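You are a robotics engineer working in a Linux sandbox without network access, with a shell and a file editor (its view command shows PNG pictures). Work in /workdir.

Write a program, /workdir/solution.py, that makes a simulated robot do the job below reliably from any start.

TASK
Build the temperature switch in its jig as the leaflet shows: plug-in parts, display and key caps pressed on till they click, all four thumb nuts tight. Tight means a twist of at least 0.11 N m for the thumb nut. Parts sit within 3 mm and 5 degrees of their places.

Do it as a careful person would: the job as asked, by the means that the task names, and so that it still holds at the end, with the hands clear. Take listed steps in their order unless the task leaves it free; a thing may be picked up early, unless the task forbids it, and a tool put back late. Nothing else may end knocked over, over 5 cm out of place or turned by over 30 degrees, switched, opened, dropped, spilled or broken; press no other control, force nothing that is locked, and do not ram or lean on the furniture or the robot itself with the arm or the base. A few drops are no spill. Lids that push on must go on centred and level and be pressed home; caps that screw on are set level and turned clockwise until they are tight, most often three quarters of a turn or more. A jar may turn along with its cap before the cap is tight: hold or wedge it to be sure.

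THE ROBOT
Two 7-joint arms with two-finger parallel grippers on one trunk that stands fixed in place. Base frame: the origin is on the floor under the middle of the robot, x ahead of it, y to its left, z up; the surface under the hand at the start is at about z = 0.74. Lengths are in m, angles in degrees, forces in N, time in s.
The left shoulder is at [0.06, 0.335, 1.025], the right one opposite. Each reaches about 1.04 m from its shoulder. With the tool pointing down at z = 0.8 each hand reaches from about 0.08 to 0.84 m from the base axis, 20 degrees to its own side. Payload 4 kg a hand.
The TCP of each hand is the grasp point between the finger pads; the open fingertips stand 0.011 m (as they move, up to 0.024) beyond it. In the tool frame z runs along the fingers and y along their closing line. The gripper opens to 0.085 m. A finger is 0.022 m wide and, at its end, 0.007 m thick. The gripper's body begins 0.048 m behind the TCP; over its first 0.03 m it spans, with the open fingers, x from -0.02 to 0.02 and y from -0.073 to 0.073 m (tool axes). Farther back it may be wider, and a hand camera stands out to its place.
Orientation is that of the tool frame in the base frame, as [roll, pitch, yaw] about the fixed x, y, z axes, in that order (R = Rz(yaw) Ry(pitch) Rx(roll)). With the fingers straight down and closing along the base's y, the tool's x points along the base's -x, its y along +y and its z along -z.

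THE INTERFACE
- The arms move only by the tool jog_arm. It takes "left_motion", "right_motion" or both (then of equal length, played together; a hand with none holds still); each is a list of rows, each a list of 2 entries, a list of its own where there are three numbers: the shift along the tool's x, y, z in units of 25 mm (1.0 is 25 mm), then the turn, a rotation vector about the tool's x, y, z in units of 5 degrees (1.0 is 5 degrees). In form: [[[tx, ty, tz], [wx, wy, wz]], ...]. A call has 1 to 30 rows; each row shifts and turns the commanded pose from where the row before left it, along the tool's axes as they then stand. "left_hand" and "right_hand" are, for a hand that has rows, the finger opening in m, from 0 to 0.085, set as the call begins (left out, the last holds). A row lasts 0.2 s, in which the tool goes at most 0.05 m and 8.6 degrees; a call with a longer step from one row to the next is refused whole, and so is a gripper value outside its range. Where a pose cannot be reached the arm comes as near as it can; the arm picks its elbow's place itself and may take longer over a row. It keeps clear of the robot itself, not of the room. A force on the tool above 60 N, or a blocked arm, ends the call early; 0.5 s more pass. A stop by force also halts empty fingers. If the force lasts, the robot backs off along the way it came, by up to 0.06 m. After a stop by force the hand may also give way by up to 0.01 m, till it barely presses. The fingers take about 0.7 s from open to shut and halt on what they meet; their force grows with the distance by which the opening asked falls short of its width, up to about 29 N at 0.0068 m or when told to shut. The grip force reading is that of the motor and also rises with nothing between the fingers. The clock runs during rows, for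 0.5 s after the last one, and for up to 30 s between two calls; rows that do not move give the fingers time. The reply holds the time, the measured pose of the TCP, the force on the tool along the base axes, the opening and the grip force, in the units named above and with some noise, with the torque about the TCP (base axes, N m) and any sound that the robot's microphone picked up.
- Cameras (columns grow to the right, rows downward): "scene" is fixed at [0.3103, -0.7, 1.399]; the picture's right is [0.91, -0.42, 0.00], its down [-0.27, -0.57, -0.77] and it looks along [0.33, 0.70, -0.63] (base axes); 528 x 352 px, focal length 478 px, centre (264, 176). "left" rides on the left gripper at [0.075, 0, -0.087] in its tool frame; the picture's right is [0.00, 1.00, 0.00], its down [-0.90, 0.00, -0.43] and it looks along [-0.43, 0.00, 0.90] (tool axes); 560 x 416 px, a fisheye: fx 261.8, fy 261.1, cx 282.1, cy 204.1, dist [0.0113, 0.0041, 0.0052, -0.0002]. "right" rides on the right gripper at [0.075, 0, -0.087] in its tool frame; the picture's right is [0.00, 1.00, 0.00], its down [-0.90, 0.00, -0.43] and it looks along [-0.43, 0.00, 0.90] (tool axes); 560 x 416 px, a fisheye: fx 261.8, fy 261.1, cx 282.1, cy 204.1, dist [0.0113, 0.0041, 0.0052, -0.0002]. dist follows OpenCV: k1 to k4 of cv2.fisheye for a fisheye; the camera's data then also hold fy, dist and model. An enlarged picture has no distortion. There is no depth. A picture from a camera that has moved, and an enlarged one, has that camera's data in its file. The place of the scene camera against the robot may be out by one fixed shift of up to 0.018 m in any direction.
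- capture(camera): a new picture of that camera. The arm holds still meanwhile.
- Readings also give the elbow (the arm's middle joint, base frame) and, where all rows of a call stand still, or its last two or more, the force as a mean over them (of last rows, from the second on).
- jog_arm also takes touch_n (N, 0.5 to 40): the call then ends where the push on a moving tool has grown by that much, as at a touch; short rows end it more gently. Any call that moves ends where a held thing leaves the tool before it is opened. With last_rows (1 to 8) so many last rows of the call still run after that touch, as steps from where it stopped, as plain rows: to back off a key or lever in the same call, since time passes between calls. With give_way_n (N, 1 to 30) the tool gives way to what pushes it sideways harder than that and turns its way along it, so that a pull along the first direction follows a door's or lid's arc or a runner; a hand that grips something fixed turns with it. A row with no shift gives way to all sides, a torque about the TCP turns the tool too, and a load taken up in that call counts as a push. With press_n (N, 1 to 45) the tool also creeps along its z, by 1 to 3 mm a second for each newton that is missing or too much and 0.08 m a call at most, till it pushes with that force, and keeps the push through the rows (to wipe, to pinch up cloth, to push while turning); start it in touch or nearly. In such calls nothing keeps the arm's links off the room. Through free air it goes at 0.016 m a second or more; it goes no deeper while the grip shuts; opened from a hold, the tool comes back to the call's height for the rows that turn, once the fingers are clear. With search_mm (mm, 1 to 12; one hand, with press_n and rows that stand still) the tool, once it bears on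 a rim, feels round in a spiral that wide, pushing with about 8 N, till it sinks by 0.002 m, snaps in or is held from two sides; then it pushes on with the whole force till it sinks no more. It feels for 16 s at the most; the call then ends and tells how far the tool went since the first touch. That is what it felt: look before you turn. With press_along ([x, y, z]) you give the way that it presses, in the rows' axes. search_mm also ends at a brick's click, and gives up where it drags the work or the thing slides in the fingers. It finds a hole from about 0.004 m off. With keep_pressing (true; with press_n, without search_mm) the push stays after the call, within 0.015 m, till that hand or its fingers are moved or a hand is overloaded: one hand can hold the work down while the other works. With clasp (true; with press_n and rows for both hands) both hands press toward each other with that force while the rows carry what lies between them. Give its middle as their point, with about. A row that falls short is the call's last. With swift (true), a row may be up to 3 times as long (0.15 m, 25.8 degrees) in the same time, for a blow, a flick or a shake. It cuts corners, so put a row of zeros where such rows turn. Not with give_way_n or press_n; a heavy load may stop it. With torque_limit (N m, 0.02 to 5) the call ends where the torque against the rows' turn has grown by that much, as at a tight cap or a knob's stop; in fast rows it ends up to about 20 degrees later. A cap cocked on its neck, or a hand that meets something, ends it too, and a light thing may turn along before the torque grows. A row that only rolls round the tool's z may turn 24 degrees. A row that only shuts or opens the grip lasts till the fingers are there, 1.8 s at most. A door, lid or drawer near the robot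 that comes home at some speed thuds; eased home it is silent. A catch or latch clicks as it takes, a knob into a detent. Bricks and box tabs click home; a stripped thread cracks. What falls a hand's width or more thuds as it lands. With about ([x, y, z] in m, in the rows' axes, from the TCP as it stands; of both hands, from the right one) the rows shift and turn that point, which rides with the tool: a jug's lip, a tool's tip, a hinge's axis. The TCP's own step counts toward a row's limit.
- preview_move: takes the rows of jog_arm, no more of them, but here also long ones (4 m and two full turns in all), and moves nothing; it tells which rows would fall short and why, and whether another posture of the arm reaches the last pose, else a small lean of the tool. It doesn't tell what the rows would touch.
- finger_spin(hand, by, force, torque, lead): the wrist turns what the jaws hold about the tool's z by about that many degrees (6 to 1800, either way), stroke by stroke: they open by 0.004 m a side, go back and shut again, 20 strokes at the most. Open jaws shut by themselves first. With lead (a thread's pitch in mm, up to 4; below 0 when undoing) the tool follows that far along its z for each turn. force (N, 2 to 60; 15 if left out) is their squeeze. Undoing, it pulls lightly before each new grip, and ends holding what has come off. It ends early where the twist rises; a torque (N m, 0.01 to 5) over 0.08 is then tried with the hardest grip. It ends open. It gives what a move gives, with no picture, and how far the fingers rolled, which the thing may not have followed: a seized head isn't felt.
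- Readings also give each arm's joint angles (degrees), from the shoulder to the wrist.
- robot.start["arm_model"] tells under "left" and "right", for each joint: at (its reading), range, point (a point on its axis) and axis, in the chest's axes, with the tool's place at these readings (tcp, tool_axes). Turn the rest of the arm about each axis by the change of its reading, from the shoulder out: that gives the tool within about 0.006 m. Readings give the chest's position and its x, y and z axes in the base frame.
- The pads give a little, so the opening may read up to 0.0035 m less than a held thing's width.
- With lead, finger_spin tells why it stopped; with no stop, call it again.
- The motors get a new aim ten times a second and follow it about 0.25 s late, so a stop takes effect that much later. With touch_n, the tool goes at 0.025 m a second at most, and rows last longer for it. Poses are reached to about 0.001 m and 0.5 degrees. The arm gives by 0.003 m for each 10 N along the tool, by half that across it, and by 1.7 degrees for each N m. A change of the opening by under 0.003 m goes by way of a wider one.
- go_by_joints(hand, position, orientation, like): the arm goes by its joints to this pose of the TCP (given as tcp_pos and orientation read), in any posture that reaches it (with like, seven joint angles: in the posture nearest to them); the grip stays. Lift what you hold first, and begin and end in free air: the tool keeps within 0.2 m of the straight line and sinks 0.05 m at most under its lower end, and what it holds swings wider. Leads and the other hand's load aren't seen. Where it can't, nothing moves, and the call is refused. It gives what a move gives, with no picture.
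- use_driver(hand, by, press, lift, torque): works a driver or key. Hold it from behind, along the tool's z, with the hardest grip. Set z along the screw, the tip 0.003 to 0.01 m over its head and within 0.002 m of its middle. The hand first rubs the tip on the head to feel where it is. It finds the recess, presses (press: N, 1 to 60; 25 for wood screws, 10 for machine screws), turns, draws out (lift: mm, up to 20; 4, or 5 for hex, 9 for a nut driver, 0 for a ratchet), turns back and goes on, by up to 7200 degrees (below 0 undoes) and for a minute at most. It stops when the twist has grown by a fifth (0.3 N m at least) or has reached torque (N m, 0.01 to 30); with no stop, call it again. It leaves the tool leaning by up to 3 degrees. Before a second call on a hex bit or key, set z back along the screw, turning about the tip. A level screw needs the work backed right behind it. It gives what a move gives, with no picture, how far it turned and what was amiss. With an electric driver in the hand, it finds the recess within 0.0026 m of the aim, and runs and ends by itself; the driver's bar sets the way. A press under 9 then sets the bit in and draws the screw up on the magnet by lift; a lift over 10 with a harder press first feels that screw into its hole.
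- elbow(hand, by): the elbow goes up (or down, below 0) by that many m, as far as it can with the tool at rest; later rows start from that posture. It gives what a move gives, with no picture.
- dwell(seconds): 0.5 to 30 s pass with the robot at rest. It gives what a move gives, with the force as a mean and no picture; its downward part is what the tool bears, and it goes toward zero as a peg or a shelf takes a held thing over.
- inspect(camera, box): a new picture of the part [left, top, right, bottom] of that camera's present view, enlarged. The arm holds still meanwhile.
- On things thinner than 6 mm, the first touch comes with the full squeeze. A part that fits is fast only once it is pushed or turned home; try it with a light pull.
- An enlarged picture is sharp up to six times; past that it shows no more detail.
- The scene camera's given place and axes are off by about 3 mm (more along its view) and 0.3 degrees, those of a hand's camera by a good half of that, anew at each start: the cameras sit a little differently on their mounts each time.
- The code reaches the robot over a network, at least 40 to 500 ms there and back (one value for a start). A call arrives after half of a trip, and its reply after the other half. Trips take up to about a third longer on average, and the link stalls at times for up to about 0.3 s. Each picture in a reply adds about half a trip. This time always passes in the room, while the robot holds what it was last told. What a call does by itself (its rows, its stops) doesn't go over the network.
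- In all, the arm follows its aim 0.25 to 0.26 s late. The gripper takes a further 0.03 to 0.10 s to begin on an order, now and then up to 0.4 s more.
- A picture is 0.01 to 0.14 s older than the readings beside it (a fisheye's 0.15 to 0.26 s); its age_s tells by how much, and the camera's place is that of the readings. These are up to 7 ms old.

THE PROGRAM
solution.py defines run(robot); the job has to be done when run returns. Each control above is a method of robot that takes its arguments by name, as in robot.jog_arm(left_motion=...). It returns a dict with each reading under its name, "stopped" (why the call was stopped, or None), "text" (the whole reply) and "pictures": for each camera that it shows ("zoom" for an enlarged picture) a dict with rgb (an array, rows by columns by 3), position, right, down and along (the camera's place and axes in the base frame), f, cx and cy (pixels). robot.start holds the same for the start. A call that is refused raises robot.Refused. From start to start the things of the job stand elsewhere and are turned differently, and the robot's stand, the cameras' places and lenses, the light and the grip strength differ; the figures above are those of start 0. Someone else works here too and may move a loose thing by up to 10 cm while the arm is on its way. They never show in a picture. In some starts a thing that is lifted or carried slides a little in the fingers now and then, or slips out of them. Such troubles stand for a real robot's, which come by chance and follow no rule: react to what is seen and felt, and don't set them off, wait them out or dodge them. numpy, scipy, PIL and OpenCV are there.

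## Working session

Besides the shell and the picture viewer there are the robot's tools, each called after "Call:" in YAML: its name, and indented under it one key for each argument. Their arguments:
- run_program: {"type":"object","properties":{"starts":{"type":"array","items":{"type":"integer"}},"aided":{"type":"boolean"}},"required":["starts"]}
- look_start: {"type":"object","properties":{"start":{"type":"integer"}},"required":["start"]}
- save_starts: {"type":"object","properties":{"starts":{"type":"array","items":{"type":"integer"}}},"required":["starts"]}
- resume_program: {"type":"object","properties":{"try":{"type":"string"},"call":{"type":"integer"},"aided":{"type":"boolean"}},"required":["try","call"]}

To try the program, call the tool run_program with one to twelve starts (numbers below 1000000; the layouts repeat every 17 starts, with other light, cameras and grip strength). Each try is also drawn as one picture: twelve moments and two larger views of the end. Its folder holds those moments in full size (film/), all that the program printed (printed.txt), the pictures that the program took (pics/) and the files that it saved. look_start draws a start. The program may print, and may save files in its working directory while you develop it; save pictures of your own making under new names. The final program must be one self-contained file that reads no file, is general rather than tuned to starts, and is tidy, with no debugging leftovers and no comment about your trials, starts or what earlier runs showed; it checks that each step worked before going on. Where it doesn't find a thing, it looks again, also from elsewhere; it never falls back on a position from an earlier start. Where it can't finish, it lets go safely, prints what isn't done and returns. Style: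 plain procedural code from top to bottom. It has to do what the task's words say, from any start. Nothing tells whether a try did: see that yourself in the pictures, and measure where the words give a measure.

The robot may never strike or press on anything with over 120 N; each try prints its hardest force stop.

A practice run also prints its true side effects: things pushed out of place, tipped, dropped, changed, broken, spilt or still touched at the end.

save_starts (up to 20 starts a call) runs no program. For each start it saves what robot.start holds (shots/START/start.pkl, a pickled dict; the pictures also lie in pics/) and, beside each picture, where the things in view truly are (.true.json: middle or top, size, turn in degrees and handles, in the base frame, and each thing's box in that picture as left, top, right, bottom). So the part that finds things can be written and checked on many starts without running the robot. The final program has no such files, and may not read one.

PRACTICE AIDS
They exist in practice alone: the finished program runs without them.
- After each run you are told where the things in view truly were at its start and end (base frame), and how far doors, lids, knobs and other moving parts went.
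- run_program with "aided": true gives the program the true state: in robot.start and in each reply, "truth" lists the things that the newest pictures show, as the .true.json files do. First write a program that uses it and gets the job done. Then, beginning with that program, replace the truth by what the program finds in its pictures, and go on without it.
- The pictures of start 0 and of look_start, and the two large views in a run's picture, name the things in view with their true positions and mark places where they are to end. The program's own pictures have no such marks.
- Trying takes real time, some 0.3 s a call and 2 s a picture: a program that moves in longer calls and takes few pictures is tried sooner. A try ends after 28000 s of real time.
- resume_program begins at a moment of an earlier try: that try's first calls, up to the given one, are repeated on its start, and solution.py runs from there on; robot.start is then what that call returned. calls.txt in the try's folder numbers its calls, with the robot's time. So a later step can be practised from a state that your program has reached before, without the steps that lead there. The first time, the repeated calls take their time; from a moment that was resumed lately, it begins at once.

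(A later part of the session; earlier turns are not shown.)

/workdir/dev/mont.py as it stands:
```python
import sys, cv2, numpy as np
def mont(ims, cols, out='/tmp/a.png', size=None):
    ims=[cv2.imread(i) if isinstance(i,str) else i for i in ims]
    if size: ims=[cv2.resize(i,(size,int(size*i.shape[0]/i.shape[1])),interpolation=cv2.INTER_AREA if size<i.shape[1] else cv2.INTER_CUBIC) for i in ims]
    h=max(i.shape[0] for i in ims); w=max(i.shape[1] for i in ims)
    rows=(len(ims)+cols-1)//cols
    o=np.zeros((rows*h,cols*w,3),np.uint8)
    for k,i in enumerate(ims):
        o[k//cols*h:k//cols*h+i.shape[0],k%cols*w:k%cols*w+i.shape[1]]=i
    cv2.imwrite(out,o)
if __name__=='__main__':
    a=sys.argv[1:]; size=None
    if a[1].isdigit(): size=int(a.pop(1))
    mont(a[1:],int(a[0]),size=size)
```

```bash
cd /workdir && cat src/e_*.py src/f_*.py
```

```text
# ---------------------------------------------------------------- finding the parts

FIRST_LOOKS, OTHER_LOOKS = ((-10, -70), (85, 35)), ((-45, 80), (95, -85))


def nearer_hand(place):
    return min(SIDE, key=lambda hand: np.linalg.norm(place - shoulder(hand)) - 50 * (hand == S.working))


def close_views(hand, place, radius, wishes=FIRST_LOOKS):
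    """Close pictures of a place from different sides. A wish tells how far the place lies ahead of the camera and beside it."""
    take_turn(hand)
    side, views, last = SIDE[hand], [], np.array([1e3, 1e3])
    offsets = np.array(list(product(range(-60, 200, 10), range(-130, 200, 10))))
    poses = np.array([pointing_down([place[0] - beside, place[1] + side * (75 - ahead), S.mat + 112], 90 * side) for ahead, beside in offsets])
    barred = ~reachable(hand, poses) | (map_at(S.wall_distance, poses[:, :3, 3]) < 86)
    for wish in wishes:
        cost = (np.linalg.norm(offsets - wish, axis=1) + 2 * np.maximum(0, offsets[:, 0] - 100)
                + 3 * np.maximum(0, 110 - np.linalg.norm(offsets - last, axis=1)) + 1e3 * barred)
        last = offsets[np.argmin(cost)]
        travel(hand, poses[np.argmin(cost)], width=85, rest=4)
        views.append(look(hand, place, radius))
    return views


def tilt_of(pose):
    return angle_between(Z, pose[:3, 2])


def levelled(part, views, pose):
    """A part that stands nearly upright on a known level stands exactly so."""
    if part.reversible and tilt_of(pose) > 90:
        pose = nudge(part, pose, np.array([0, 0, 0, 180, 0, 0]))
    if tilt_of(pose) > (2 if part.large else 6):
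        return pose
    pose = fit(part, views, placed(pose[:3, 3], turn(swing(pose[:3, 2], Z)) @ pose), LEVEL, (0.8, 0.4, 0.3))
    for level in (S.mat, S.mat - MAT_THICKNESS):
        if abs(pose[2, 3] - level) < 2:
            pose = fit(part, views, shift(Z * (level - pose[2, 3])) @ pose, FLAT, (0.8, 0.4, 0.3))
    return pose


def askew(part, pose):
    """Poses round this one, for a part that leans on something."""
    angles = np.array([0, -1, 1, -2, 2]) * (5 if part.large else 13)
    middle = middle_of(part, pose)
    return [shift(middle + Z * rise) @ turn([a, b, c]) @ shift(-middle) @ pose
            for a, b, c, rise in product(angles, angles, angles[:3] / 2, (0, -4, 4))]


def identify(names, views, place, levels):
    """The part and pose that explain the pictures best, with the share of its edges that they show."""
    results = []
    for name in names:
        part = MODELS[name]
        for lying in (False,) if part.large else (False, True):
            guesses = resting_poses(part, place, np.add.outer(levels, part.raised).ravel(), lying)
            best = best_fit(part, views, guesses, 30 if part.large else 14)
            for _ in range(2):
                if 0.3 < best[1] < 0.62:
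                    best = max(best, best_fit(part, views, askew(part, best[2]), 8), key=lambda result: result[0])
            results.append((best[0] + 4 * (tilt_of(best[2]) < 10), best[1], name, best[2]))
    return max(results, key=lambda result: result[0])[1:]


def is_built(part, pose):
    return any(np.linalg.norm(middle_of(other, place) - middle_of(part, pose)) < 6 for other, place in S.built if other.large == part.large)


def examine(name, place):
    """Looks closely at a place. Gives the pose and pictures of a loose part of this kind that lies there, or None."""
    part, hand = MODELS[name], nearer_hand(place)
    levels = np.unique(map_at(ground_heights(), place + (35 if part.large else 18) * np.array([X, -X, Y, -Y])))
    levels = np.linspace(levels[0], levels[-1], 2 * len(levels) - 1)
    if on_jig(place, 5):
        levels, place = np.arange(S.mat, S.jig[2, 3] + STUD_TOP + 2, 3), np.array([*place[:2], min(place[2], S.jig[2, 3] + STUD_TOP)])
    else:
        place = np.array([*place[:2], min(place[2], S.mat + 20)])
    radius = part.size.max() / 2 + 22
    rivals = [other for other, rival in MODELS.items() if rival.colour == part.colour and rival.large == part.large]
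    views = close_views(hand, place, radius)
    share, found, pose = identify(rivals, views, place, levels)
    if share > 0.3 and (share < 0.55 or found == name and 30 < tilt_of(pose) < 150):
        views += close_views(hand, place, radius, OTHER_LOOKS)
        share, found, pose = identify(rivals, views, place, levels)
    if found != name or share < (0.56 if on_jig(pose[:3, 3]) else 0.47) or is_built(part, pose):
        return None
    return SimpleNamespace(name=name, pose=levelled(part, views, pose), views=views)


def candidates(name, near, any_colour):
    part = MODELS[name]
    blobs = [blob for blob in S.blobs if abs(np.log(blob.area / part.area)) < (0.7 if part.large else 1.4)
             and (blob.colour == part.colour or any_colour and blob.colour != 'wood') and not on_jig(blob.place, -4)]
    return sorted(blobs, key=lambda blob: max(abs(np.log(blob.area / part.area)), 0.3) + (blob.colour != part.colour)
                  - 2 * min(likeness(part, blob), 0.7) + np.linalg.norm(blob.place - near) / 3000)


def change_on_assembly():
    """The place on the assembly that looks most changed since it was last checked, if any does."""
    corner, level = S.jig[:3, 3] - [85, 85, 0], Z * (max([pose[2, 3] for _, pose in S.built] + [S.jig[2, 3]]) - S.jig[2, 3] + 6)
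    changes = []
    for before, now in zip(S.assembly_views, close_views(S.assembly_views[0].hand, S.jig[:3, 3] + 20 * Z, 80)):
        (old, old_inside), (new, new_inside) = (from_above(view, corner + level, (170, 170), 1) for view in (before, now))
        change = new - old - np.median(new - old, axis=(0, 1))
        changes.append(cv2.GaussianBlur(np.minimum(np.linalg.norm(change, axis=2), 0.5) * old_inside * new_inside, (0, 0), 4))
    change = np.sqrt(changes[0] * changes[1])
    return corner + level + [*np.unravel_index(np.argmax(change), change.shape), 0] if change.max() > 0.1 else None


def find(name, near, hint=None):
    """Where a loose part of this kind lies. Tries the hint, then the chart, then charts the table again from other places."""
    for again, offset in enumerate(((0, 0), (0, 0), (-50, 60), (40, -50))):
        if again:
            chart(overview(offset))
        elif hint is not None:
            thing = examine(name, hint)
            if thing:
                return thing
            continue
        for blob in candidates(name, near, again == 3)[:8 if S.chart_is_new else 2]:
            thing = examine(name, blob.place)
            if thing:
                return thing
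        place = change_on_assembly() if again and S.assembly_views else None
        thing = None if place is None else examine(name, place)
        if thing:
            return thing
    return None


def feel_height(hand, surface):
    """Touches a level surface with the shut fingers, which tells its height better than the pictures do."""
    goal = pointing_down(surface[:3, 3] + Z * tip_length(0), 90 * SIDE[hand])
    travel(hand, shift(Z * 7) @ goal, width=0, step=25, rest=2)
    move(hand, shift(-Z * 7) @ goal, step=1, touch_n=3)
    return tool(hand)[2, 3] - tip_length(0)


def set_up():
    """Charts the table, finds the jig and uses it to correct the places of both hands' cameras."""
    table = overview()
    chart(table)
    jig = find('jig', np.array([600, 0, S.mat]))
    if jig is None:
        return False
    views, place = list(jig.views), jig.pose[:3, 3] + 15 * Z
    for hand in sorted(SIDE, key=lambda h: h != S.working):
        side = SIDE[hand]
        if hand != views[0].hand:
            views += close_views(hand, place, 85)
        for yaw, lean, seen_at in ((140, 12, (40, -40 * side, 105)), (180, -27, (70, 0, 130)), (255, 0, (65, 0, 100))):
            pose = shift(place) @ turn(X * lean * side) @ pointing_down(0 * Z, yaw * side) @ shift(-np.array(seen_at))
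            travel(hand, drawn_in(hand, pose), rest=4)
            views.append(look(hand, place, 85))
    upright = placed(jig.pose[:3, 3], turn(swing(jig.pose[:3, 2], Z)) @ jig.pose)
    upright[2, 3] = feel_height(S.working, upright)
    S.jig = S.hosts['studs'] = fit(MODELS['jig'], views, upright, FLAT, (5, 4, 3, 2, 1.2, 0.8, 0.5, 0.4, 0.3), calibrate=True)
    S.mat = S.jig[2, 3] - BASE_OVER_MAT
    chart(table)
    S.assembly_views = close_views(S.working, S.jig[:3, 3] + 20 * Z, 80)
    return True


# ---------------------------------------------------------------- choosing grasps

FINGER_SECTIONS = ((0, 7, 11), (4, 7, 11), (6.5, 14, 8), (11, 7, 11), (14, 14, 8), (20, 7, 11), (26, 14, 11), (38, 14, 14),
                   (46, 30, 20), (56, 33, 20))


def hand_points(width):
    """Points on the fingers, the gripper's body, the wrist and the camera, in the tool frame."""
    points = []
    for depth, thick, half in FINGER_SECTIONS:
        points += [(x, side * (width / 2 + y), tip_length(width) - depth)
                   for x, y, side in product(np.linspace(-half, half, 8), (0, thick / 2, thick), (1, -1))]
    points += [(45 * np.cos(a), 50 * np.sin(a), z) for a, z in product(np.arange(20) * np.pi / 10, range(-80, -320, -20))]
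    points += product((50, 75, 102), range(-22, 23, 11), (-68, -85, -105, -125))
    points += product((-45, -62), range(-26, 27, 13), (-75, -90, -105, -125))
    points += product((-20, 0, 20), range(-60, 61, 15), (-48, -62))
    return np.array(points)


def obstacle_maps(in_detail=False):
    """Heights that the hand must stay over, and wider ones that it should. Unless in detail, the assembly is one block."""
    heights = obstacle_heights()
    if not in_detail:
        heights = painted(heights, carry(S.jig, corners_of(MODELS['cover'])), S.jig[2, 3] + STUD_TOP)
    return heights + 0.5, cv2.dilate(heights, disc(3)), np.maximum(cv2.dilate(heights, disc(8)), (S.wall_distance < 15) * (S.mat + 130))


def crowding(poses, width, maps):
    points = np.einsum('nij,pj->npi', poses[:, :3, :3], hand_points(width)) + poses[:, None, :3, 3]
    return sum(weight * np.clip(map_at(heights, points) - points[..., 2], 0, 1).sum(1) for weight, heights in zip((12, 0.4, 0.06), maps))


def strain(hand, poses, hang=35):
    """How near the arm comes to its limits at these poses and over them."""
    high = np.array([above(pose, hang) for pose in poses])
    reach, _, roll = posture(hand, high)
    return (1e3 * ~(reachable(hand, poses) & reachable(hand, high))
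            + np.maximum(0, reach - 695) / 6 + abs(roll) / 100 + np.maximum(0, abs(roll) - 120) / 8)


def upright_grip(part):
    """The two poses that a part may have in the tool frame when it is fitted."""
    held = DOWN @ shift(-Z * (part.tips + tip_length(part.size[1])))
    return [held, held @ turn(Z * 180)]


def fitting_strain(hand, part, place):
    """The strain of fitting the part at its place, for each of its two upright grips."""
    return strain(hand, np.array([place @ inverse(held) for held in upright_grip(part)]), part.tips + tip_length(part.size[1]) - 3)


def direct_grasps(part, pose, place, maps):
    """Grasps from straight above from which the same hand can fit the part."""
    if tilt_of(pose) > 3:
        return []
    spins = np.arange(0, 360, 15) if part.round else (0, 180) if part.either_way else (0,)
    options = [(pose @ turn(Z * spin), k, held) for spin in spins for k, held in enumerate(upright_grip(part))]
    poses = np.array([spun @ inverse(held) for spun, _, held in options])
    gap = part.size[1] + 8
    crowded, grasps = crowding(poses, gap, maps), []
    for hand in SIDE:
        at_place = fitting_strain(hand, part, place)
        costs = crowded + strain(hand, poses, part.tips + tip_length(part.size[1]) - 3) + 3 * (hand != S.working)
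        grasps += [SimpleNamespace(cost=cost + at_place[k], hand=hand, pose=spun, held=held, width=part.size[1], gap=gap, rest=None)
                   for cost, (spun, k, held) in zip(costs, options)]
    return grasps


def grip_frames(part, pose):
    """Frames in the part with Y along a line that the fingers can close on and Z as nearly up as its faces allow."""
    up = pose[2, :3]
    if part.round and abs(up[2]) < 0.7:
        closings, up = [unit(np.cross(up, Z)) * sign for sign in (1, -1)], unit(up * [1, 1, 0])
    else:
        up = np.eye(3)[np.argmax(abs(up))] * np.sign(up[np.argmax(abs(up))])
        closings = [turn(Z * spin)[:3, 1] for spin in range(0, 360, 15)] if part.round else [*np.eye(3), *-np.eye(3)]
    frames = []
    for closing in closings:
        if abs(closing @ up) < 0.1 and extent(part, closing) < 70:
            frames.append(np.eye(4))
            frames[-1][:3, :3] = np.column_stack([np.cross(closing, up), closing, up])
    return frames


def extent(part, direction):
    if part.round:
        return part.size[0] * np.hypot(*direction[:2]) + part.size[2] * abs(direction[2])
    return abs(direction) @ part.size


def ways_to_rest(part, pose, frame):
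    """Orientations in which a part gripped in this frame can be let go, each with a cost for how far from upright it ends.
    A part that is tipped over nearly all the way falls the rest of it."""
    topples = np.degrees(np.arctan2(extent(part, frame[:3, 2]), extent(part, frame[:3, 0])))
    rests = []
    for tip_over in (0,) if part.large or tilt_of(pose) < 45 else (0, 90, -90, 80, -80, 70, -70):
        short = (90 - abs(tip_over)) % 90
        upright = (turn(Y * 90 * np.sign(tip_over)) @ inverse(frame))[2, 2]
        if short < 0.62 * topples:
            rests.append((turn(Y * tip_over) @ inverse(frame), 150 * (1 - (abs(upright) if part.reversible else upright)) + 12 * short / topples))
    return rests


def fetching_grasps(part, pose, maps):
    """Leaning grasps that bring a part nearer, stand it up or take it out of a tight spot, to be set down again."""
    options, middle = [], Z * part.size[2] / 2
    for frame in grip_frames(part, pose):
        length, width, height = (extent(part, axis) for axis in frame[:3, :3].T)
        along, up = np.arange(0.5 - length / 2, length / 2), np.arange(0.5 - height / 2, height / 2)
        contact = np.array(list(product(along, [0], up))) if not part.round else carry(inverse(frame), np.outer(
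            np.arange(0.5, part.size[2]), Z) - middle)
        in_base = pose @ shift(middle) @ frame
        floor = in_base[2, 3] - extent(part, pose[2, :3]) / 2
        rests, profile = ways_to_rest(part, pose, frame), hand_points(width) * [1, 0, 1]
        ups = np.array([rest[2, :3] for rest, _ in rests])
        feet = np.array([extent(part, up) / 2 for up in ups])
        rolls = (0, -8, 8, -14, 14, -20, 20, -25, 25) if height > 30 else (0,)
        pitches = (0, -8, 8, -16, 16) + (() if part.large else (-24, 24, -32, 32, -40, 40, -45, 45, -50, 50))
        for pitch, roll, aside in product(pitches, rolls, (0,) if part.large else (0, -3, 3, -6, 6, -9, 9, -12, 12)):
            gap = min(85, width + 9 + 0.6 * abs(roll))
            tips = turn(Y * pitch) @ turn(X * roll) @ DOWN @ shift(X * aside)
            corners = np.array([(11 * i, (gap / 2 + 7) * j, 0) for i, j in SQUARE])
            spare = carry(in_base @ tips, corners)[:, 2].min() - (floor + 1.3 if height > 3 else floor - 2.5)
            deepest = min(spare / -(in_base @ tips)[2, 2], 7 if height < 30 else 0)
            for depth in (deepest, deepest - 3):
                grip = tips @ shift(Z * depth)
                on_pad = carry(inverse(grip), contact)
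                hold = np.sum((abs(on_pad[:, 0]) < 10.5) & (on_pad[:, 2] < -0.3)) ** (1 if part.round else 0.5)
                if hold < 2.5:
                    continue
                in_part = frame @ grip @ shift(-Z * tip_length(width))
                drops = np.maximum(0, 1 - (carry(in_part, profile) @ ups.T).min(0) - feet)
                for (rest, cost), drop in zip(rests, drops):
                    if drop < 5 or height < 3:
                        cost += 45 + 3 * max(0, 7 - hold) + 0.6 * max(0, 13 - hold) + 2.5 * drop + abs(pitch) / 8 + abs(roll) / 3 + abs(aside) / 4
                        options.append(SimpleNamespace(cost=cost, pose=pose, held=inverse(shift(middle) @ in_part), width=width, gap=gap, rest=rest))
    grasps = []
    for gap, hand in product({option.gap for option in options}, SIDE):
        group = [option for option in options if option.gap == gap]
        poses = np.array([pose @ inverse(option.held) for option in group])
        costs = np.array([option.cost for option in group]) + strain(hand, poses) + 3 * (hand != S.working)
        best = np.argsort(costs)[:1500]
        for k, cost in zip(best, costs[best] + crowding(poses[best], gap, maps)):
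            grasps.append(SimpleNamespace(**{**vars(group[k]), 'hand': hand, 'cost': cost}))
    return grasps


def choose_grasp(part, pose, place, failed):
    """The best grasp that is unlike those that have failed, or None."""
    forget(part, pose)
    maps = obstacle_maps(on_jig(middle_of(part, pose), 5))
    remember(part, pose)
    grasps = direct_grasps(part, pose, place, maps)
    if failed or min([grasp.cost for grasp in grasps], default=1e3) > 45:
        grasps += fetching_grasps(part, pose, maps)
    for grasp in grasps:
        reach = grasp.pose @ inverse(grasp.held)
        grasp.cost += 30 * sum(abs(reach - other)[:3, :3].max() < 0.2 and abs(reach - other).max() < 6 for other in failed)
    return min([grasp for grasp in grasps if grasp.cost < 1e3], key=lambda grasp: grasp.cost, default=None)


def choose_spot(hand, rest, place):
    """A free spot and a turn at which to set the held part down so that it can be fitted from there."""
    part, maps = S.held.part, obstacle_maps()
    ground = ground_heights()
    flat = (cv2.dilate(maps[0], disc(2)) < ground + 1) & (cv2.erode(ground, disc(2)) == ground) & (S.wall_distance > 40)
    room = cv2.distanceTransform(flat.astype(np.uint8), cv2.DIST_L2, 5)
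    spots = np.array(list(product(range(400, 760, 20), range(-340, 360, 20), [0])), float)
    spots[:, 2] = map_at(ground, spots)
    spots = spots[map_at(room, spots) > 20]
    lift = Z * extent(part, rest[2, :3]) / 2
    turned = [turn(Z * yaw) @ shift(lift) @ rest @ shift(-Z * part.size[2] / 2) for yaw in range(0, 360, 15)]
    poses = np.array([shift(spot) @ pose for spot in spots for pose in turned])
    grid = np.array(list(product(np.linspace(-0.5, 0.5, 7), (-0.5, 0, 0.5), (0.5,)))) * part.size
    free = map_at(room, np.einsum('nij,pj->npi', poses[:, :3, :3], grid) + poses[:, None, :3, 3]).min(1)
    costs = (np.maximum(0, 32 - free) + 1e3 * (free < 4) + 8 * (poses[:, 2, 3] < S.mat - 1 + turned[0][2, 3])
             + np.linalg.norm(poses[:, :2, 3] - place[:2, 3], axis=1) / 40)
    if not part.round and rest[2, 2] > 0.9:
        costs += 4 * (1 - poses[:, :3, 0] @ place[:3, 0])
    fitters = [other for other in SIDE if fitting_strain(other, part, place).min() < 1e3]
    costs += np.min([np.maximum(0, np.linalg.norm(poses[:, :3, 3] - shoulder(other), axis=1) - 700) + 3 * (other != hand)
                     for other in fitters or SIDE], axis=0)
    tools = poses @ inverse(S.held.pose)
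    costs += strain(hand, tools)
    best = np.argsort(costs)[:1500]
    points = hand_points(S.held.width + 8)
    rise = max(0, 0.8 - (carry(tools[0], points)[:, 2].min() - spots[0, 2]))
    tools = shift(Z * rise) @ tools[best]
    return tools[np.argmin(costs[best] + crowding(tools, S.held.width + 8, maps))], rise
```

```bash
cd /workdir && cat src/g_*.py; cat dev/hook.py dev/build.py dev/show.sh dev/lib.py
```

```text
# ---------------------------------------------------------------- handling the parts

NUT_TORQUE, NUT_PITCH = 0.15, 0.7


def back_off(hand):
    clear = S.aim[hand] @ shift(-Z * 12)
    move(hand, clear, above(clear), step=20, rest=0)


def let_go(hand, by):
    jog(hand, [STILL] * 2, opening(hand) + by)
    S.held = None
    back_off(hand)


def holding(hand):
    return S.held is not None and opening(hand) > S.held.width - 4


def pick_up(thing, grasp):
    """Checks from just over the part that it is still there, then grips it. Tells whether it is held."""
    part, hand = MODELS[thing.name], grasp.hand
    take_turn(hand)
    goal = grasp.pose @ inverse(grasp.held)
    standoff = shift(-Z * (24 if part.size[2] < 30 else 34))
    if not travel(hand, goal @ standoff, width=grasp.gap, rest=3):
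        return False
    view = look(hand, middle_of(part, grasp.pose), part.size.max() / 2 + 12)
    pose = fit(part, thing.views + [view], grasp.pose, (1, 1, 0.3, 0, 0, 0 if part.round else 2), (0.8, 0.4, 0.3))
    if share_seen(part, [view], fit(part, [view], pose, (0.5, 0.5, 0.5, 0, 0, 0.5), (1.2, 0.8, 0.4))) < 0.4:
        return False
    goal = pose @ inverse(grasp.held)
    move(hand, goal, step=5, touch_n=4)
    if (inverse(tool(hand)) @ goal)[2, 3] > (2.5 if grasp.rest is None else 4):
        return False
    settle(hand, goal, 0.9)
    relative = inverse(tool(hand)) @ pose
    jog(hand, [STILL] * 3, 0)
    if not -3.6 < opening(hand) - grasp.width < 1.5 + max(0, grasp.gap - grasp.width - 9):
        jog(hand, [STILL] * 2, max(grasp.gap, opening(hand) + 6))
        return False
    centred = shift(Y * -middle_of(part, relative)[1]) @ placed(relative[:3, 3], grasp.held)
    S.held = SimpleNamespace(part=part, pose=centred, width=grasp.width)
    forget(part, pose)
    if part.size[2] < 3 and S.mat + 3 < pose[2, 3] and not on_jig(pose[:3, 3]):
        S.left_behind.append(carry(pose, corners_of(part) * [1, 1, 0]))
    S.chart_is_new = False
    return move(hand, shift(Z * 6) @ S.aim[hand], step=6, rest=0) and holding(hand)


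def measure_in_hand(hand):
    """Updates the held part's pose in the hand from a picture. Tells whether it is seen well enough to be fitted.

    One picture tells little of a small part's depth, so one that has slid in the fingers has to be gripped anew."""
    part, now = S.held.part, tool(hand)
    pose = now @ S.held.pose
    views = [look(hand, middle_of(part, pose), part.size.max() / 2 + 14)]
    kept = fit(part, views, pose, (1, 0.2, 0.2, 1, 1, 0.5) if part.large else (1, 0.1, 0, 0, 0.3, 0), (1.5, 0.8, 0.4, 0.3))
    rolls = (0, -12, 12, -24, 24) if part.size[2] > 30 else (0,)
    guesses = [nudge(part, pose, np.array([0, 0, -sunk, roll, pitch, 0]))
               for sunk, roll, pitch in product(range(-6, 14), rolls, (0, -2, 2, -5, 5, -9, 9, -15, 15, -25, 25))]
    loose = (3, 2, 9, 20, 20, 2) if part.large else (0.3, 0.1, 9, 0, 5, 0)
    slid = max([fit(part, views, guess, loose) for _, guess in search(part, views, guesses, 3 if part.large else 0.5)[:6]],
               key=lambda option: share_seen(part, views, option))
    before, after = (onto_level(views[0], carry(option, corners_of(part)), pose[2, 3]) for option in (pose, slid))
    has_slid = np.linalg.norm(after - before, axis=1).max() > 2 and share_seen(part, views, slid) > share_seen(part, views, kept) - 0.05
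    found = slid if has_slid else kept
    if share_seen(part, views, found) < 0.4:
        return False
    S.held.pose = inverse(now) @ found
    return part.large or not has_slid


def set_down(hand, rest, place):
    """Sets the held part down on a free spot, resting as asked. Gives the place where it left the hand."""
    part = S.held.part
    if part.large and holding(hand) and travel(hand, drawn_in(hand, above(S.aim[hand], hang_of(S.aim[hand]))), rest=3):
        measure_in_hand(hand)
    if holding(hand):
        goal, rise = choose_spot(hand, rest, place)
        if travel(hand, shift(Z * 14) @ goal) and holding(hand):
            move(hand, shift(-Z * (0 if rise else 6)) @ goal, step=2, touch_n=2)
    pose = tool(hand) @ S.held.pose
    remember(part, pose)
    let_go(hand, 8)
    return middle_of(part, pose)


def insert(hand, step, place):
    """Lowers the held part into its place and presses it home. Tells whether it was heard or felt to go in."""
    part = S.held.part

    def height():
        return (tool(hand) @ S.held.pose)[2, 3] - place[2, 3]

    def goal(lift):
        return shift(Z * lift) @ place @ inverse(S.held.pose)

    def home():
        return S.clicked if step.clicks else holding(hand) and height() < step.rests + (0.2 if step.rests else 1)

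    S.clicked = False
    if not travel(hand, goal(step.entry + 14), rest=3):
        return False
    for _ in range(3):
        if not holding(hand) or not measure_in_hand(hand):
            return False
        tips = carry(inverse(S.held.pose), [(x, 0, tip_length(S.held.width)) for x in (-11, 11)])
        if tips[:, 2].min() < part.tips - 1.2 or not reachable(hand, goal(step.entry)):
            return False
        if move(hand, goal(step.entry + 2), step=4, rest=2, touch_n=4):
            settle(hand, goal(step.entry + 2), 0.3)
            move(hand, goal(-3), step=2 if step.entry < 10 else 3.5, touch_n=4)
        if holding(hand) and step.clicks and not home() and height() < step.entry - 2:
            jog(hand, [STILL] * 5, press_n=18)
        if holding(hand) and not home():
            searched = not jog(hand, [STILL] * 4, press_n=18 if step.clicks else 9, search_mm=3)
            if step.rests and searched and holding(hand) and 'held from two sides' in S.reply['stopped'] and height() < step.entry:
                return True
        if home() or not holding(hand):
            return home()
        move(hand, placed(tool(hand)[:3, 3] + Z * (step.entry + 14 - height()), goal(0)), step=5, rest=3)
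    return False


def tighten(hand, place):
    """Spins the nut at this place down its stud, with the fingertips over the key caps. Tells whether the twist rose to a tight one."""
    nut, stops = MODELS['nut'], []
    around = place[:3, 3] + Z * (nut.tips + 0.8 + tip_length(nut.size[0]))
    at_nut = S.held is not None
    take_turn(hand)
    for _ in range(16):
        if not at_nut and not travel(hand, pointing_down(around + Z * 10, 90 * SIDE[hand]), width=nut.size[0] + 8):
            break
        if S.held is None:
            goal = pointing_down(around, lean_and_yaw(tool(hand))[1])
            move(hand, goal, step=4, rest=2, touch_n=4)
            settle(hand, goal, 0.8)
        else:
            jog(hand, [STILL] * 3, press_n=4)
        S.reply = S.robot.finger_spin(hand=hand, by=360, force=20, torque=NUT_TORQUE, lead=NUT_PITCH)
        S.aim[hand], S.held, at_nut = tool(hand), None, not S.reply['stopped']
        stops += [] if at_nut else [S.reply['stopped']]
        if len(stops) > 2 or any('torque asked' in stop for stop in stops):
            break
    back_off(hand)
    return any('torque asked' in stop for stop in stops)


def place_of(step):
    return S.hosts[step.host] @ step.offset


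def shifted(part, views, pose):
    """The pose of a part that stands within a millimetre or so of this one."""
    starts = [pose] + [pose @ shift(0.7 * i, 0.7 * j, 0) for i, j in SQUARE]
    fits = [fit(part, views, start, (0.7, 0.7, 0, 0, 0, 0 if part.round else 0.5), (1, 0.7, 0.4, 0.3)) for start in starts]
    return max(fits, key=lambda option: share_seen(part, views, option))


def check_assembly(hand, step):
    """Measures the assembly anew, since the base and the boards have play. Tells whether the part is seen in its place."""
    part, views = MODELS[step.name], close_views(hand, S.jig[:3, 3] + 20 * Z, 80)
    S.hosts['studs'] = shifted(MODELS['studs'], views, S.jig)
    top = [other for other in LEAFLET[:len(S.built) + 1] if MODELS[other.name].large][-1]
    S.hosts[top.name] = shifted(MODELS[top.name], views, place_of(top))
    seen = share_seen(part, views, shifted(part, views, place_of(step))) > 0.45
    if not seen:
        closer = close_views(hand, middle_of(part, place_of(step)), part.size.max() / 2 + 15, OTHER_LOOKS)
        seen = max(share_seen(part, [view], shifted(part, [view], place_of(step))) for view in closer) > 0.45
    if seen:
        S.built.append((part, place_of(step)))
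        S.assembly_views = views
    return seen


def lies_in_place(step, pose):
    error = inverse(place_of(step)) @ pose
    return np.linalg.norm(error[:2, 3]) < 2 and error[2, 3] < step.rests + 1.8 and tilt_of(error) < 6


def do_step(step):
    """Finds the part, brings it into reach and upright if need be, fits it and checks it. Tells whether it sits."""
    part, hint, failed = MODELS[step.name], None, []
    S.clicked = False
    for _ in range(14):
        place = place_of(step)
        thing = find(step.name, place[:3, 3], hint)
        if thing is None:
            return False
        hint, hand = middle_of(part, thing.pose), S.working
        if not lies_in_place(step, thing.pose) or step.clicks and not S.clicked:
            grasp = choose_grasp(part, thing.pose, place, failed)
            if grasp is None:
                return False
            hand = grasp.hand
            if not pick_up(thing, grasp):
                failed.append(grasp.pose @ inverse(grasp.held))
                if S.held is None:
                    back_off(hand)
                else:
                    let_go(hand, 6)
                continue
            if grasp.rest is not None or not insert(hand, step, place):
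                hint = set_down(hand, np.eye(4) if grasp.rest is None else grasp.rest, place)
                continue
            hint = middle_of(part, place)
            if step.name != 'nut':
                let_go(hand, 5)
        if (step.name != 'nut' or tighten(hand, place)) and check_assembly(hand, step):
            return True
    return False


def start(robot):
    S.robot, S.reply, S.aim, S.working, S.held, S.clicked = robot, robot.start, {}, None, None, False
    S.aim = {hand: tool(hand) for hand in SIDE}
    S.camera_on_tool = {hand: inverse(tool(hand)) @ stated_camera(robot.start['pictures'][hand]) for hand in SIDE}
    S.mount, S.cast = {hand: np.eye(4) for hand in SIDE}, {hand: np.zeros(2) for hand in SIDE}
    S.mat, S.wall_distance = 740 + MAT_THICKNESS, np.full(MAP_SHAPE, 1e3, np.float32)
    S.jig, S.hosts, S.built, S.blobs, S.left_behind, S.assembly_views = None, {}, [], [], [], []
    for hand in SIDE:
        park(hand)


def build(to_do):
    """Strikes each step from the list as it is done. In the end each nut is tried again, as the others may have eased it."""
    while to_do and do_step(to_do[0]):
        to_do.pop(0)
    if not to_do:
        to_do += [step for step in LEAFLET if step.name == 'nut' and not tighten(S.working, place_of(step))]


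def run(robot):
    to_do = list(LEAFLET)
    start(robot)
    try:
        if set_up():
            build(to_do)
    except robot.Refused as refusal:
        print('A call was refused:', refusal)
    if S.held is not None:
        set_down(S.working, np.eye(4), S.jig)
    park(S.working)
    print('Not done: ' + ', '.join(step.name for step in to_do) if to_do else 'The temperature switch is built.')


# ======== dev hook
import pickle as _pk, sys as _sys, traceback as _tb, time as _time
np.set_printoptions(precision=2, suppress=True, linewidth=220)
_LOG = open('log.txt', 'w', buffering=1); _CALLS = []
def _say(*a): print(*a, file=_LOG)
def _pp(T):
    if T is None: return 'None'
    return f"{T[:3,3].round(2)} tilt {angle_between(Z,T[:3,2]):.1f} yaw {np.degrees(np.arctan2(T[1,0],T[0,0])):.1f}"
def _tp(T):
    l, y = lean_and_yaw(T); return f"{T[:3,3].round(2)} lean {l[:2].round(1)} yaw {y:.1f}"
class _Proxy:
    def __init__(self, r): self.r = r; self.start = r.start; self.Refused = r.Refused; self.n = _N0; self.truth = []
    def __getattr__(self, name):
        def f(**k):
            rep = getattr(self.r, name)(**k); self.n += 1
            keep = {a: b for a, b in rep.items() if a not in ('pictures', 'text') and (a != 'truth' or name == 'inspect')}
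            if name == 'inspect': keep['pic'] = {a: b for a, b in rep['pictures']['zoom'].items() if a != 'rgb'}; self.truth = rep.get('truth', [])
            _CALLS.append((self.n, name, k, keep))
            if name != 'inspect':
                h = k.get('hand') or ('left' if 'left_motion' in k else 'right'); rows = len(k.get(h + '_motion', []))
                opt = {a: (round(b * 1000, 1) if a.endswith('_hand') else b) for a, b in k.items() if not a.endswith('motion') and a != 'hand'}
                T = shift(np.array(rep[h + '_tcp_pos']) * 1000); T[:3, :3] = Rotation.from_euler('xyz', rep[h + '_orientation'], degrees=True).as_matrix()
                extra = {a: b for a, b in rep.items() if not a.startswith(('left', 'right', 'chest', 'stopped')) and a not in ('text', 't', 'pictures', 'truth', 'stopped', 'arm_model')}
                _say(f"    #{self.n} t{rep['t']:.0f} {h[0]} r{rows} {opt or ''} {_tp(T)} F{rep[h+'_ft_force']} w{rep[h+'_opening']*1000:.1f} j{rep[h+'_joint angles'][5:]}", extra or '', (rep['stopped'] or '').replace('the force on the tool changed by as much as was asked', 'TOUCH').split('; the commanded')[0])
            else: _say(f"    #{self.n} look")
            return rep
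        return f
def _wrap(name, show):
    g = globals()[name]
    def f(*a, **k):
        t = _time.process_time(); r = g(*a, **k)
        try: _say(f"  {name} [{_time.process_time()-t:.1f}s]", show(r, *a, **k))
        except Exception as e: _say('show failed', name, repr(e))
        return r
    globals()[name] = f
def _true(P):
    T = [t for t in S.robot.truth if np.linalg.norm(np.array(t['centre']) * 1000 - P) < 14]
    return ' TRUE ' + str([(t['name'], (np.array(t['centre']) * 1000 - P).round(1).tolist(), t['yaw'], t.get('tilt')) for t in T]) if T else ''
_wrap('identify', lambda r, names, views, place, levels: f"{names} {len(views)}v at {place} -> {r[1]} {r[0]:.2f} {_pp(r[2])}")
_wrap('examine', lambda r, name, *a: f"{name} -> " + (f"{r.name} {_pp(r.pose)}" + _true(middle_of(MODELS[r.name], r.pose)) if r else 'NONE'))
_wrap('choose_grasp', lambda r, *a: f"{r.hand} cost {r.cost:.1f} {'direct' if r.rest is None else 'FETCH up ' + str(r.rest[2,:3])} gap {r.gap:.0f} {_tp(r.pose @ inverse(r.held))}" if r else 'NONE')
_wrap('choose_spot', lambda r, *a: f"{_tp(r[0])} rise {r[1]:.1f}")
_wrap('pick_up', lambda r, *a: f"{r} share {_AG[-1]} " + (_pp(S.held.pose) if S.held else ''))
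_wrap('measure_in_hand', lambda r, h: f"{r} {_pp(S.held.pose)} agree {_AG[-1]}" + _true(middle_of(S.held.part, tool(h) @ S.held.pose)))
_wrap('insert', lambda r, h, st, place: f"{r} clicked {S.clicked} err {((tool(h) @ S.held.pose)[:3,3] - place[:3,3])}")
_wrap('tighten', lambda r, *a: r)
_wrap('chart', lambda r, v: ' '.join(sorted(f"{b.colour[:3]}{b.area:.0f}({b.place[0]:.0f},{b.place[1]:.0f})" for b in S.blobs if b.colour != 'wood')))
_wrap('check_assembly', lambda r, h, st: f"{st.name} {r} share {max(_AG[-6:])} " + _true(middle_of(MODELS[st.name], place_of(st))) + ' | ' + ' | '.join(f'{k} {(inverse(S.jig) @ v)[:2,3]}' for k, v in S.hosts.items()))
_wrap('set_up', lambda r: f"{_pp(S.jig)} " + str({h: np.hstack([m[:3, 3], rotation_of(m)]).round(2).tolist() for h, m in S.mount.items()}))
_AG = []; _ag = agreement
def agreement(*a):
    r = _ag(*a); _AG.append(round(float(r[0] / r[1]), 2)); return r
_do = do_step
_SEEN = []; _cands = candidates
def candidates(*a): return [b for b in _cands(*a) if all(np.linalg.norm(b.place[:2] - p[:2]) > 13 for p in _SEEN)]
def _only_fetch(step):
    part, hint, failed = MODELS[step.name], None, []
    place = S.jig @ {'studs': np.eye(4), 'power board': LEAFLET[0].offset, 'display board': LEAFLET[9].offset, 'cover': np.eye(4)}[step.host] @ step.offset
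    for _ in range(6):
        thing = find(step.name, place[:3, 3], hint)
        if thing is None: break
        hint = middle_of(part, thing.pose); grasp = choose_grasp(part, thing.pose, place, failed)
        if grasp is None or grasp.rest is None: _SEEN.append(hint); return True
        if not pick_up(thing, grasp):
            failed.append(grasp.pose @ inverse(grasp.held))
            back_off(grasp.hand) if S.held is None else let_go(grasp.hand, 6)
        else: hint = set_down(grasp.hand, grasp.rest, place)
    _say('END gave up False'); return True
def do_step(step):
    i = [k for k, s in enumerate(LEAFLET) if s is step][0]
    _say(f"STEP {i} {step.name} call {S.robot.n} t {S.reply['t']}")
    names = {id(m): n for n, m in MODELS.items()}
    state = {k: v for k, v in vars(S).items() if k not in ('robot', 'reply')}; state['built'] = [(names[id(p)], T) for p, T in S.built]
    state['blobs'] = [SimpleNamespace(**{**vars(b), 'view': None}) for b in S.blobs]
    state['assembly_views'] = [SimpleNamespace(**{**vars(v), 'tones': v.tones.astype(np.float16)}) for v in S.assembly_views]; state['wall_distance'] = S.wall_distance.astype(np.float16)
    import gzip
    _pk.dump((S.robot.n, state), gzip.open(f'state{i}.pkl.gz', 'wb', 1))
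    if i >= _STOP: return False
    r = (_only_fetch if _FETCH else _do)(step); _say(f"END {i} {step.name} {r}"); return r
_run = run
if _FETCH: tighten = lambda *a: True; place_of = lambda s: None
def run(robot):
    robot = _Proxy(robot)
    try:
        if _RESUME:
            import gzip
            n, state = _pk.load(gzip.open(f'/workdir/runs/{_RESUME[0]}/state{_RESUME[1]}.pkl.gz')); vars(S).update(state)
            S.built = [(MODELS[a], T) for a, T in S.built]; S.wall_distance = S.wall_distance.astype(np.float32)
            for v in S.assembly_views: v.tones = v.tones.astype(np.float32)
            S.robot = robot; robot.n = n + 1; S.reply = robot.r.dwell(seconds=0.5)
            for step in LEAFLET[_RESUME[1]:]:
                if not do_step(step): print('failed', step.name); break
            park(S.working)
        else: _run(robot)
    except Exception:
        _say(_tb.format_exc()); print('EXC', _tb.format_exc().splitlines()[-1])
    _pk.dump(_CALLS, open('calls.pkl', 'wb'))
"""build.py [final | STOP [RUN STEP]]"""
import sys,glob
core=''.join(open(f).read() for f in sorted(glob.glob('/workdir/src/*.py')))
a=sys.argv[1:]; F='fetch' in a; a=[x for x in a if x!='fetch']
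if a and a[0]=='final': out=core
else:
    out=core+f"\n_STOP={int(a[0]) if a else 99}; _N0=0; _FETCH={F}; _RESUME={(a[1],int(a[2])) if len(a)>2 else None}\n"+open('/workdir/dev/hook.py').read()
open('/workdir/solution.py','w').write(out); compile(out,'solution.py','exec'); print(len(core.splitlines()),'lines')
#!/bin/bash
# show.sh RUN [from-step [to-step]] : full log of steps; without steps only the summary lines
f=$(ls -d /workdir/runs/$1/ /workdir/runs/$1*/ 2>/dev/null | awk "{print length, \$0}" | sort -n | cut -d" " -f2 | head -1)log.txt
if [ -z "$2" ]; then grep -E '^(STEP|END.*False|Trace)|^  (set_up|examine.*NONE|choose_grasp.*(FETCH|NONE)|pick_up.*False|measure_in_hand.*False|insert.*\] False|tighten|check_assembly.* False|chart)|Error' $f | cut -c1-${W:-130} | awk '/^STEP/{printf "%s[%s %s c%s t%d]", (p?" ":""), $2, $3, $(NF-2), $NF; p=1; next} {if(p)print ""; p=0; print} END{print ""}'
else awk -v a=$2 -v b=${3:-$2} '/^STEP/{on=($2>=a&&$2<=b)} on' $f | grep -v ' look$' | sed -E "s/\{'stopped in[^}]*touch[^}]*\}//; s/'stopped in row [^}]*(\}|'heard)/\1/; s/ j\[[^]]*\]//" | cut -c1-${W:-200}; fi
import sys,glob,pickle,json,os,time
sys.path.insert(0,'/workdir/dev')
exec(''.join(open(f).read() for f in sorted(glob.glob('/workdir/src/*.py'))))
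from mont import mont
np.set_printoptions(precision=2,suppress=True,linewidth=200)
def reset():
    S.camera_on_tool={h:shift(75,0,-87)@turn(Y*-25.5)@turn(Z*90) for h in SIDE}; S.mount={h:np.eye(4) for h in SIDE}; S.cast={h:np.zeros(2) for h in SIDE}
reset()
def old_view(h,p):
    T=stated_camera(p)@inverse(S.camera_on_tool[h]); S.reply={h+'_tcp_pos':T[:3,3]/1000,h+'_orientation':Rotation.from_matrix(T[:3,:3]).as_euler('xyz',degrees=True)}
    return view_of(h,p)
def load(run):
    D=pickle.load(open(glob.glob(f'/workdir/runs/{run}*/data.pkl')[0],'rb'))
    for d in D:
        d['hand']=d.get('hand',d.get('h')); d['v']=old_view(d['hand'],d['pic']); d['v'].rgb=d['pic']['rgb']
    return D
def rgb_of(v): return v.rgb if hasattr(v,'rgb') else np.clip(np.exp(v.tones)-12,0,255).astype(np.uint8)
def draw(v,items,s=1.0,crop=None):
    im=cv2.resize(np.ascontiguousarray(rgb_of(v)[...,::-1]),None,fx=s,fy=s,interpolation=cv2.INTER_CUBIC)
    for part,pose in items:
        m=match_edges(part,pose,v,0.4); uv=pixels(v,carry(pose,m.points)); q=m.clear*np.exp(-(m.error/max(.3,1.2/m.scale))**2)
        for (u,w),g in zip(uv,q): cv2.circle(im,(int(round((u+.5)*s-.5)),int(round((w+.5)*s-.5))),1,(255,255,0) if g>.4 else (255,0,255),-1)
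    if crop:
        part,pose=items[0]; c=(pixels(v,middle_of(part,pose))*s).astype(int); im=cv2.getRectSubPix(im,(crop,crop),(float(c[0]),float(c[1])))
    return im
def face(v,pose,origin,ex,ey,half,px=0.05,grid=1):
    xs=np.arange(-half[0],half[0],px); ys=np.arange(half[1],-half[1],-px); A,B=np.meshgrid(xs,ys)
    uv=pixels(v,carry(pose,np.array(origin)+A[...,None]*ex+B[...,None]*ey)).astype(np.float32)
    im=cv2.remap(rgb_of(v),uv[...,0],uv[...,1],cv2.INTER_CUBIC)[...,::-1].copy()
    for k in np.arange(-80,81,grid):
        u=int(round((k+half[0])/px)); w=int(round((half[1]-k)/px)); L=14 if k%(5*grid)==0 else 6
        cv2.line(im,(u,0),(u,L),(0,255,255),1); cv2.line(im,(0,w),(L,w),(0,255,255),1)
        if k%(5*grid)==0: cv2.putText(im,str(k),(u-6,28),0,0.4,(0,255,255)); cv2.putText(im,str(k),(16,w+4),0,0.4,(0,255,255))
    return im
def pp(T): 
    return f"{T[:3,3].round(2)} tilt {angle_between(Z,T[:3,2]):.1f} yaw {np.degrees(np.arctan2(T[1,0],T[0,0])):.1f}"
def pm(): return {h:np.hstack([m[:3,3],rotation_of(m)]).round(2).tolist() for h,m in S.mount.items()}
def pic(run,n,hand='left'):
    f=glob.glob(f'/workdir/runs/{run}*/pics/{n:03d}_zoom.json')[0]; j=json.load(open(f)); j['rgb']=cv2.imread(f[:-4]+'png')[...,::-1].copy()
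    v=old_view(hand,j); v.rgb=j['rgb']; return v
import gzip
class Run:
    """Pictures and states of a run made with the hook."""
    def __init__(self,name):
        self.dir=min(glob.glob(f'/workdir/runs/{name}*'),key=len)
        self.calls=pickle.load(open(self.dir+'/calls.pkl','rb')) if os.path.exists(self.dir+'/calls.pkl') else []
        files=sorted(glob.glob(self.dir+'/pics/*_zoom.png'),key=lambda f:int(os.path.basename(f).split('_')[0])); ins=[c for c in self.calls if c[1]=='inspect']
        self.pics={c[0]:(f,c) for f,c in zip(files[len(files)-len(ins):],ins)}
    def view(self,n):
        self.reply(n); f,c=self.pics[n]; j=dict(c[3]['pic']); j['rgb']=cv2.imread(f)[...,::-1].copy(); v=view_of(c[2]['camera'],j); v.rgb=j['rgb']; v.truth=c[3].get('truth',[]); return v
    def views(self,a,b): return [self.view(n) for n in self.pics if a<=n<=b]
    def reply(self,n): S.reply=[c[3] for c in self.calls if c[0]<=n and c[1]!='inspect'][-1]
    def state(self,i):
        n,state=pickle.load(gzip.open(f'{self.dir}/state{i}.pkl.gz')); vars(S).update(state)
        S.built=[(MODELS[a],T) for a,T in S.built]; S.wall_distance=S.wall_distance.astype(np.float32)
        for v in S.assembly_views: v.tones=v.tones.astype(np.float32)
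```

```bash
cd /workdir && W=210 dev/show.sh 021_start11 10 10 | grep -v '^  chart' | head -60; ls runs/021_start11 | head -40
```

```text
STEP 10 green cap call 401 t 778.8
    #402 t782 l r12 {'left_hand': 85.0} [732.  230.6 863. ] lean [-0.  -0.2] yaw 89.9 F[-0.2, -0.1, -0.2] w85.1  
    #404 t785 l r9 {'left_hand': 85.0} [722.5 121.8 860.6] lean [ 0.1 -0.1] yaw 89.9 F[0.0, -0.3, 0.3] w85.1  
  identify [3.1s] ['connector', 'green cap'] 2v at [771.24 146.13 759.8 ] -> green cap 0.76 [771.98 146.56 749.86] tilt 2.1 yaw 7.7
  examine [3.2s] green cap -> green cap [771.81 146.17 750.8 ] tilt 0.0 yaw 10.2 TRUE [('key cap', [0.2, -0.2, 0.3], -121.0, 0)]
  choose_grasp [1.3s] left cost 49.8 FETCH up [0. 0. 1.] gap 20 [769.08 147.15 777.35] lean [-2.7 -7.5] yaw 160.2
    #406 t794 l r21 {'left_hand': 19.8} [768.2 147.  810.1] lean [-2.4 -8.2] yaw 160.3 F[-2.0, 0.3, 10.0] w19.6  
    #407 t799 l r20  [ 431.2  403.8 1015.6] lean [-0.   0.6] yaw 90.1 F[-1.0, 0.7, -1.0] w19.1  
    #408 t804 l r21 {'left_hand': 19.8} [766.5 146.7 810.3] lean [-2.6 -8. ] yaw 160.0 F[-4.2, -1.1, 19.3] w19.1  
  pick_up [0.0s] False share 0.45 
    #409 t806 l r6  [760.1 149.9 826.3] lean [-2.9 -7.1] yaw 160.0 F[0.9, -0.5, 0.4] w19.1  
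    #410 t811 l r22 {'left_hand': 85.0} [731.  251.9 863.4] lean [-0.2  0.2] yaw 90.1 F[-0.6, 0.4, 0.1] w85.3  
    #412 t813 l r9 {'left_hand': 85.0} [721.5 140.6 862.8] lean [-0.2  0.2] yaw 90.1 F[-0.8, -1.0, 0.3] w85.3  
  identify [1.3s] ['connector', 'green cap'] 2v at [771.81 146.17 756.73] -> connector 0.00 [771.81 146.17 750.8 ] tilt 0.0 yaw 0.0
  examine [1.4s] green cap -> NONE
    #414 t817 l r9 {'left_hand': 85.0} [ 648.5  144.4 1009.4] lean [0.2 0. ] yaw 90.1 F[-0.5, 0.0, -0.1] w85.3  
    #417 t820 l r11 {'left_hand': 85.0} [ 649.9  375.1 1010.3] lean [0.2 0. ] yaw 90.1 F[-0.1, 0.6, -0.1] w85.3  
    #420 t823 l r8  [ 429.   399.4 1020.2] lean [0.2 0. ] yaw 90.2 F[-0.5, 0.1, 0.6] w85.3  
    #421 t826 r r13 {'right_hand': 85.0} [ 650.1 -144.2 1008.5] lean [0.1 0.2] yaw -90.1 F[0.6, 0.2, -0.2] w85.1  
    #424 t829 r r11 {'right_hand': 85.0} [ 649.3 -376.5 1008.5] lean [0.1 0.2] yaw -90.1 F[0.7, 0.6, 0.0] w85.1  
    #427 t834 r r8  [ 429.9 -398.7 1017.6] lean [0.1 0.1] yaw -90.2 F[-0.3, 0.0, 0.1] w85.1  
    #428 t838 l r15 {'left_hand': 85.0} [730.4 242.8 863.4] lean [-0.1 -0.1] yaw 89.7 F[0.1, -0.5, 0.3] w85.3  
    #430 t840 l r9 {'left_hand': 85.0} [661.1 152.4 862.6] lean [-0.1 -0.1] yaw 89.7 F[0.2, -0.8, 0.3] w85.3  
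  identify [2.1s] ['connector', 'green cap'] 2v at [700.16 158.6  759.8 ] -> green cap 0.80 [700.78 158.73 750.84] tilt 1.6 yaw -1.7
  examine [2.1s] green cap -> green cap [700.84 158.8  750.8 ] tilt 0.0 yaw -9.7 TRUE [('key cap', [0.2, 0.2, 0.3], -120.0, 0)]
  choose_grasp [1.3s] left cost 0.9 direct gap 19 [700.84 158.8  778.76] lean [-0.  0.] yaw 140.3
    #432 t847 l r15 {'left_hand': 18.8} [700.9 159.5 803.4] lean [-0.2  0.1] yaw 140.1 F[0.2, 0.0, -0.9] w18.5  
    #434 t850 l r8 {'touch_n': 4} [701.6 158.8 778.9] lean [-0.1  0.2] yaw 140.1 F[-0.3, -0.1, -1.1] w18.5  
    #435 t851 l r3 {'left_hand': 0.0} [701.7 158.8 779.1] lean [-0.2  0.1] yaw 140.6 F[-0.1, -1.0, 0.6] w10.9  
    #436 t852 l r4  [700.9 159.1 785.5] lean [-0.2  0.1] yaw 140.6 F[0.0, -0.1, -0.1] w10.9  
  pick_up [0.0s] True share 0.85 [-0.55 -0.02 28.1 ] tilt 180.0 yaw 180.0
    #437 t857 l r21  [578.   38.2 837.6] lean [0.1 0. ] yaw -150.1 F[0.5, 1.0, -0.7] w10.9  
  measure_in_hand [0.1s] True [-0.42 -0.01 28.1 ] tilt 180.0 yaw 180.0 agree 0.65 TRUE [('key cap', [-0.6, -0.0, -0.4], -51.0, 1)]
    #439 t860 l r8 {'touch_n': 4} [578.   36.9 824.9] lean [0.1 0. ] yaw -150.1 F[0.4, 0.3, -1.0] w10.9  
    #440 t861 l r3  [578.   37.  824.8] lean [0.1 0. ] yaw -150.1 F[0.8, -0.8, -0.9] w10.9  
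    #441 t862 l r3  [578.   37.  824.8] lean [0.1 0. ] yaw -150.1 F[-0.5, -0.4, -0.2] w10.9  
    #442 t863 l r3  [578.   36.9 824.8] lean [0.1 0. ] yaw -150.1 F[0.0, 0.0, 0.3] w10.9  
    #443 t864 l r3  [578.   37.  824.8] lean [0.1 0. ] yaw -150.1 F[0.3, 0.0, -0.6] w10.9  
    #444 t866 l r3  [577.8  37.9 825. ] lean [0.1 0. ] yaw -150.1 F[0.0, 0.0, 0.7] w10.9  
    #445 t867 l r3  [578.   37.5 825.4] lean [0.1 0. ] yaw -150.1 F[0.0, 0.2, 0.4] w10.9  
    #446 t869 l r8 {'touch_n': 4} [578.   38.  819.8] lean [0.1 0. ] yaw -150.1 F[-0.4, -0.1, -0.1] w10.9  stopped in row 7 (left hand): TOUCH
    #447 t870 l r5 {'press_n': 18} [578.7  36.9 818.5] lean [-0.3 -0.5] yaw -150.0 F[-2.9, 2.0, 17.6] w10.9 {'heard': 'snap'} 
  insert [0.2s] True clicked True err [ 1.06 -0.58 -0.4 ]
    #448 t872 l r2 {'left_hand': 15.9} [578.8  37.  817.7] lean [-0.2 -0.5] yaw -150.0 F[0.4, 1.2, 0.4] w15.5  
    #449 t874 l r6  [578.5  38.3 830.8] lean [-0.  -0.1] yaw -150.0 F[0.3, -0.9, -0.3] w15.5  
    #450 t879 l r24 {'left_hand': 85.0} [658.4 154.4 862. ] lean [-0.1 -0.1] yaw 90.2 F[-0.4, 0.6, -0.1] w85.2  
    #452 t882 l r9 {'left_hand': 85.0} [560.2  63.6 863.7] lean [-0.1 -0.1] yaw 90.2 F[0.3, 0.3, -0.5] w85.2  
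  check_assembly [0.2s] green cap True share 0.69  TRUE [('key cap', [-0.1, 0.1, 0.3], -51.0, 0)] | studs [-0.14  0.01] | power board [-0.74  1.34] | display board [-0.51 -0.24]
END 10 green cap True
calls.pkl
calls.txt
film
film.png
log.txt
pics
printed.txt
solution.py
state0.pkl.gz
state1.pkl.gz
state10.pkl.gz
state11.pkl.gz
state12.pkl.gz
state13.pkl.gz
state14.pkl.gz
state15.pkl.gz
state16.pkl.gz
state17.pkl.gz
state18.pkl.gz
state19.pkl.gz
state2.pkl.gz
state3.pkl.gz
state4.pkl.gz
state5.pkl.gz
state6.pkl.gz
state7.pkl.gz
state8.pkl.gz
state9.pkl.gz
```

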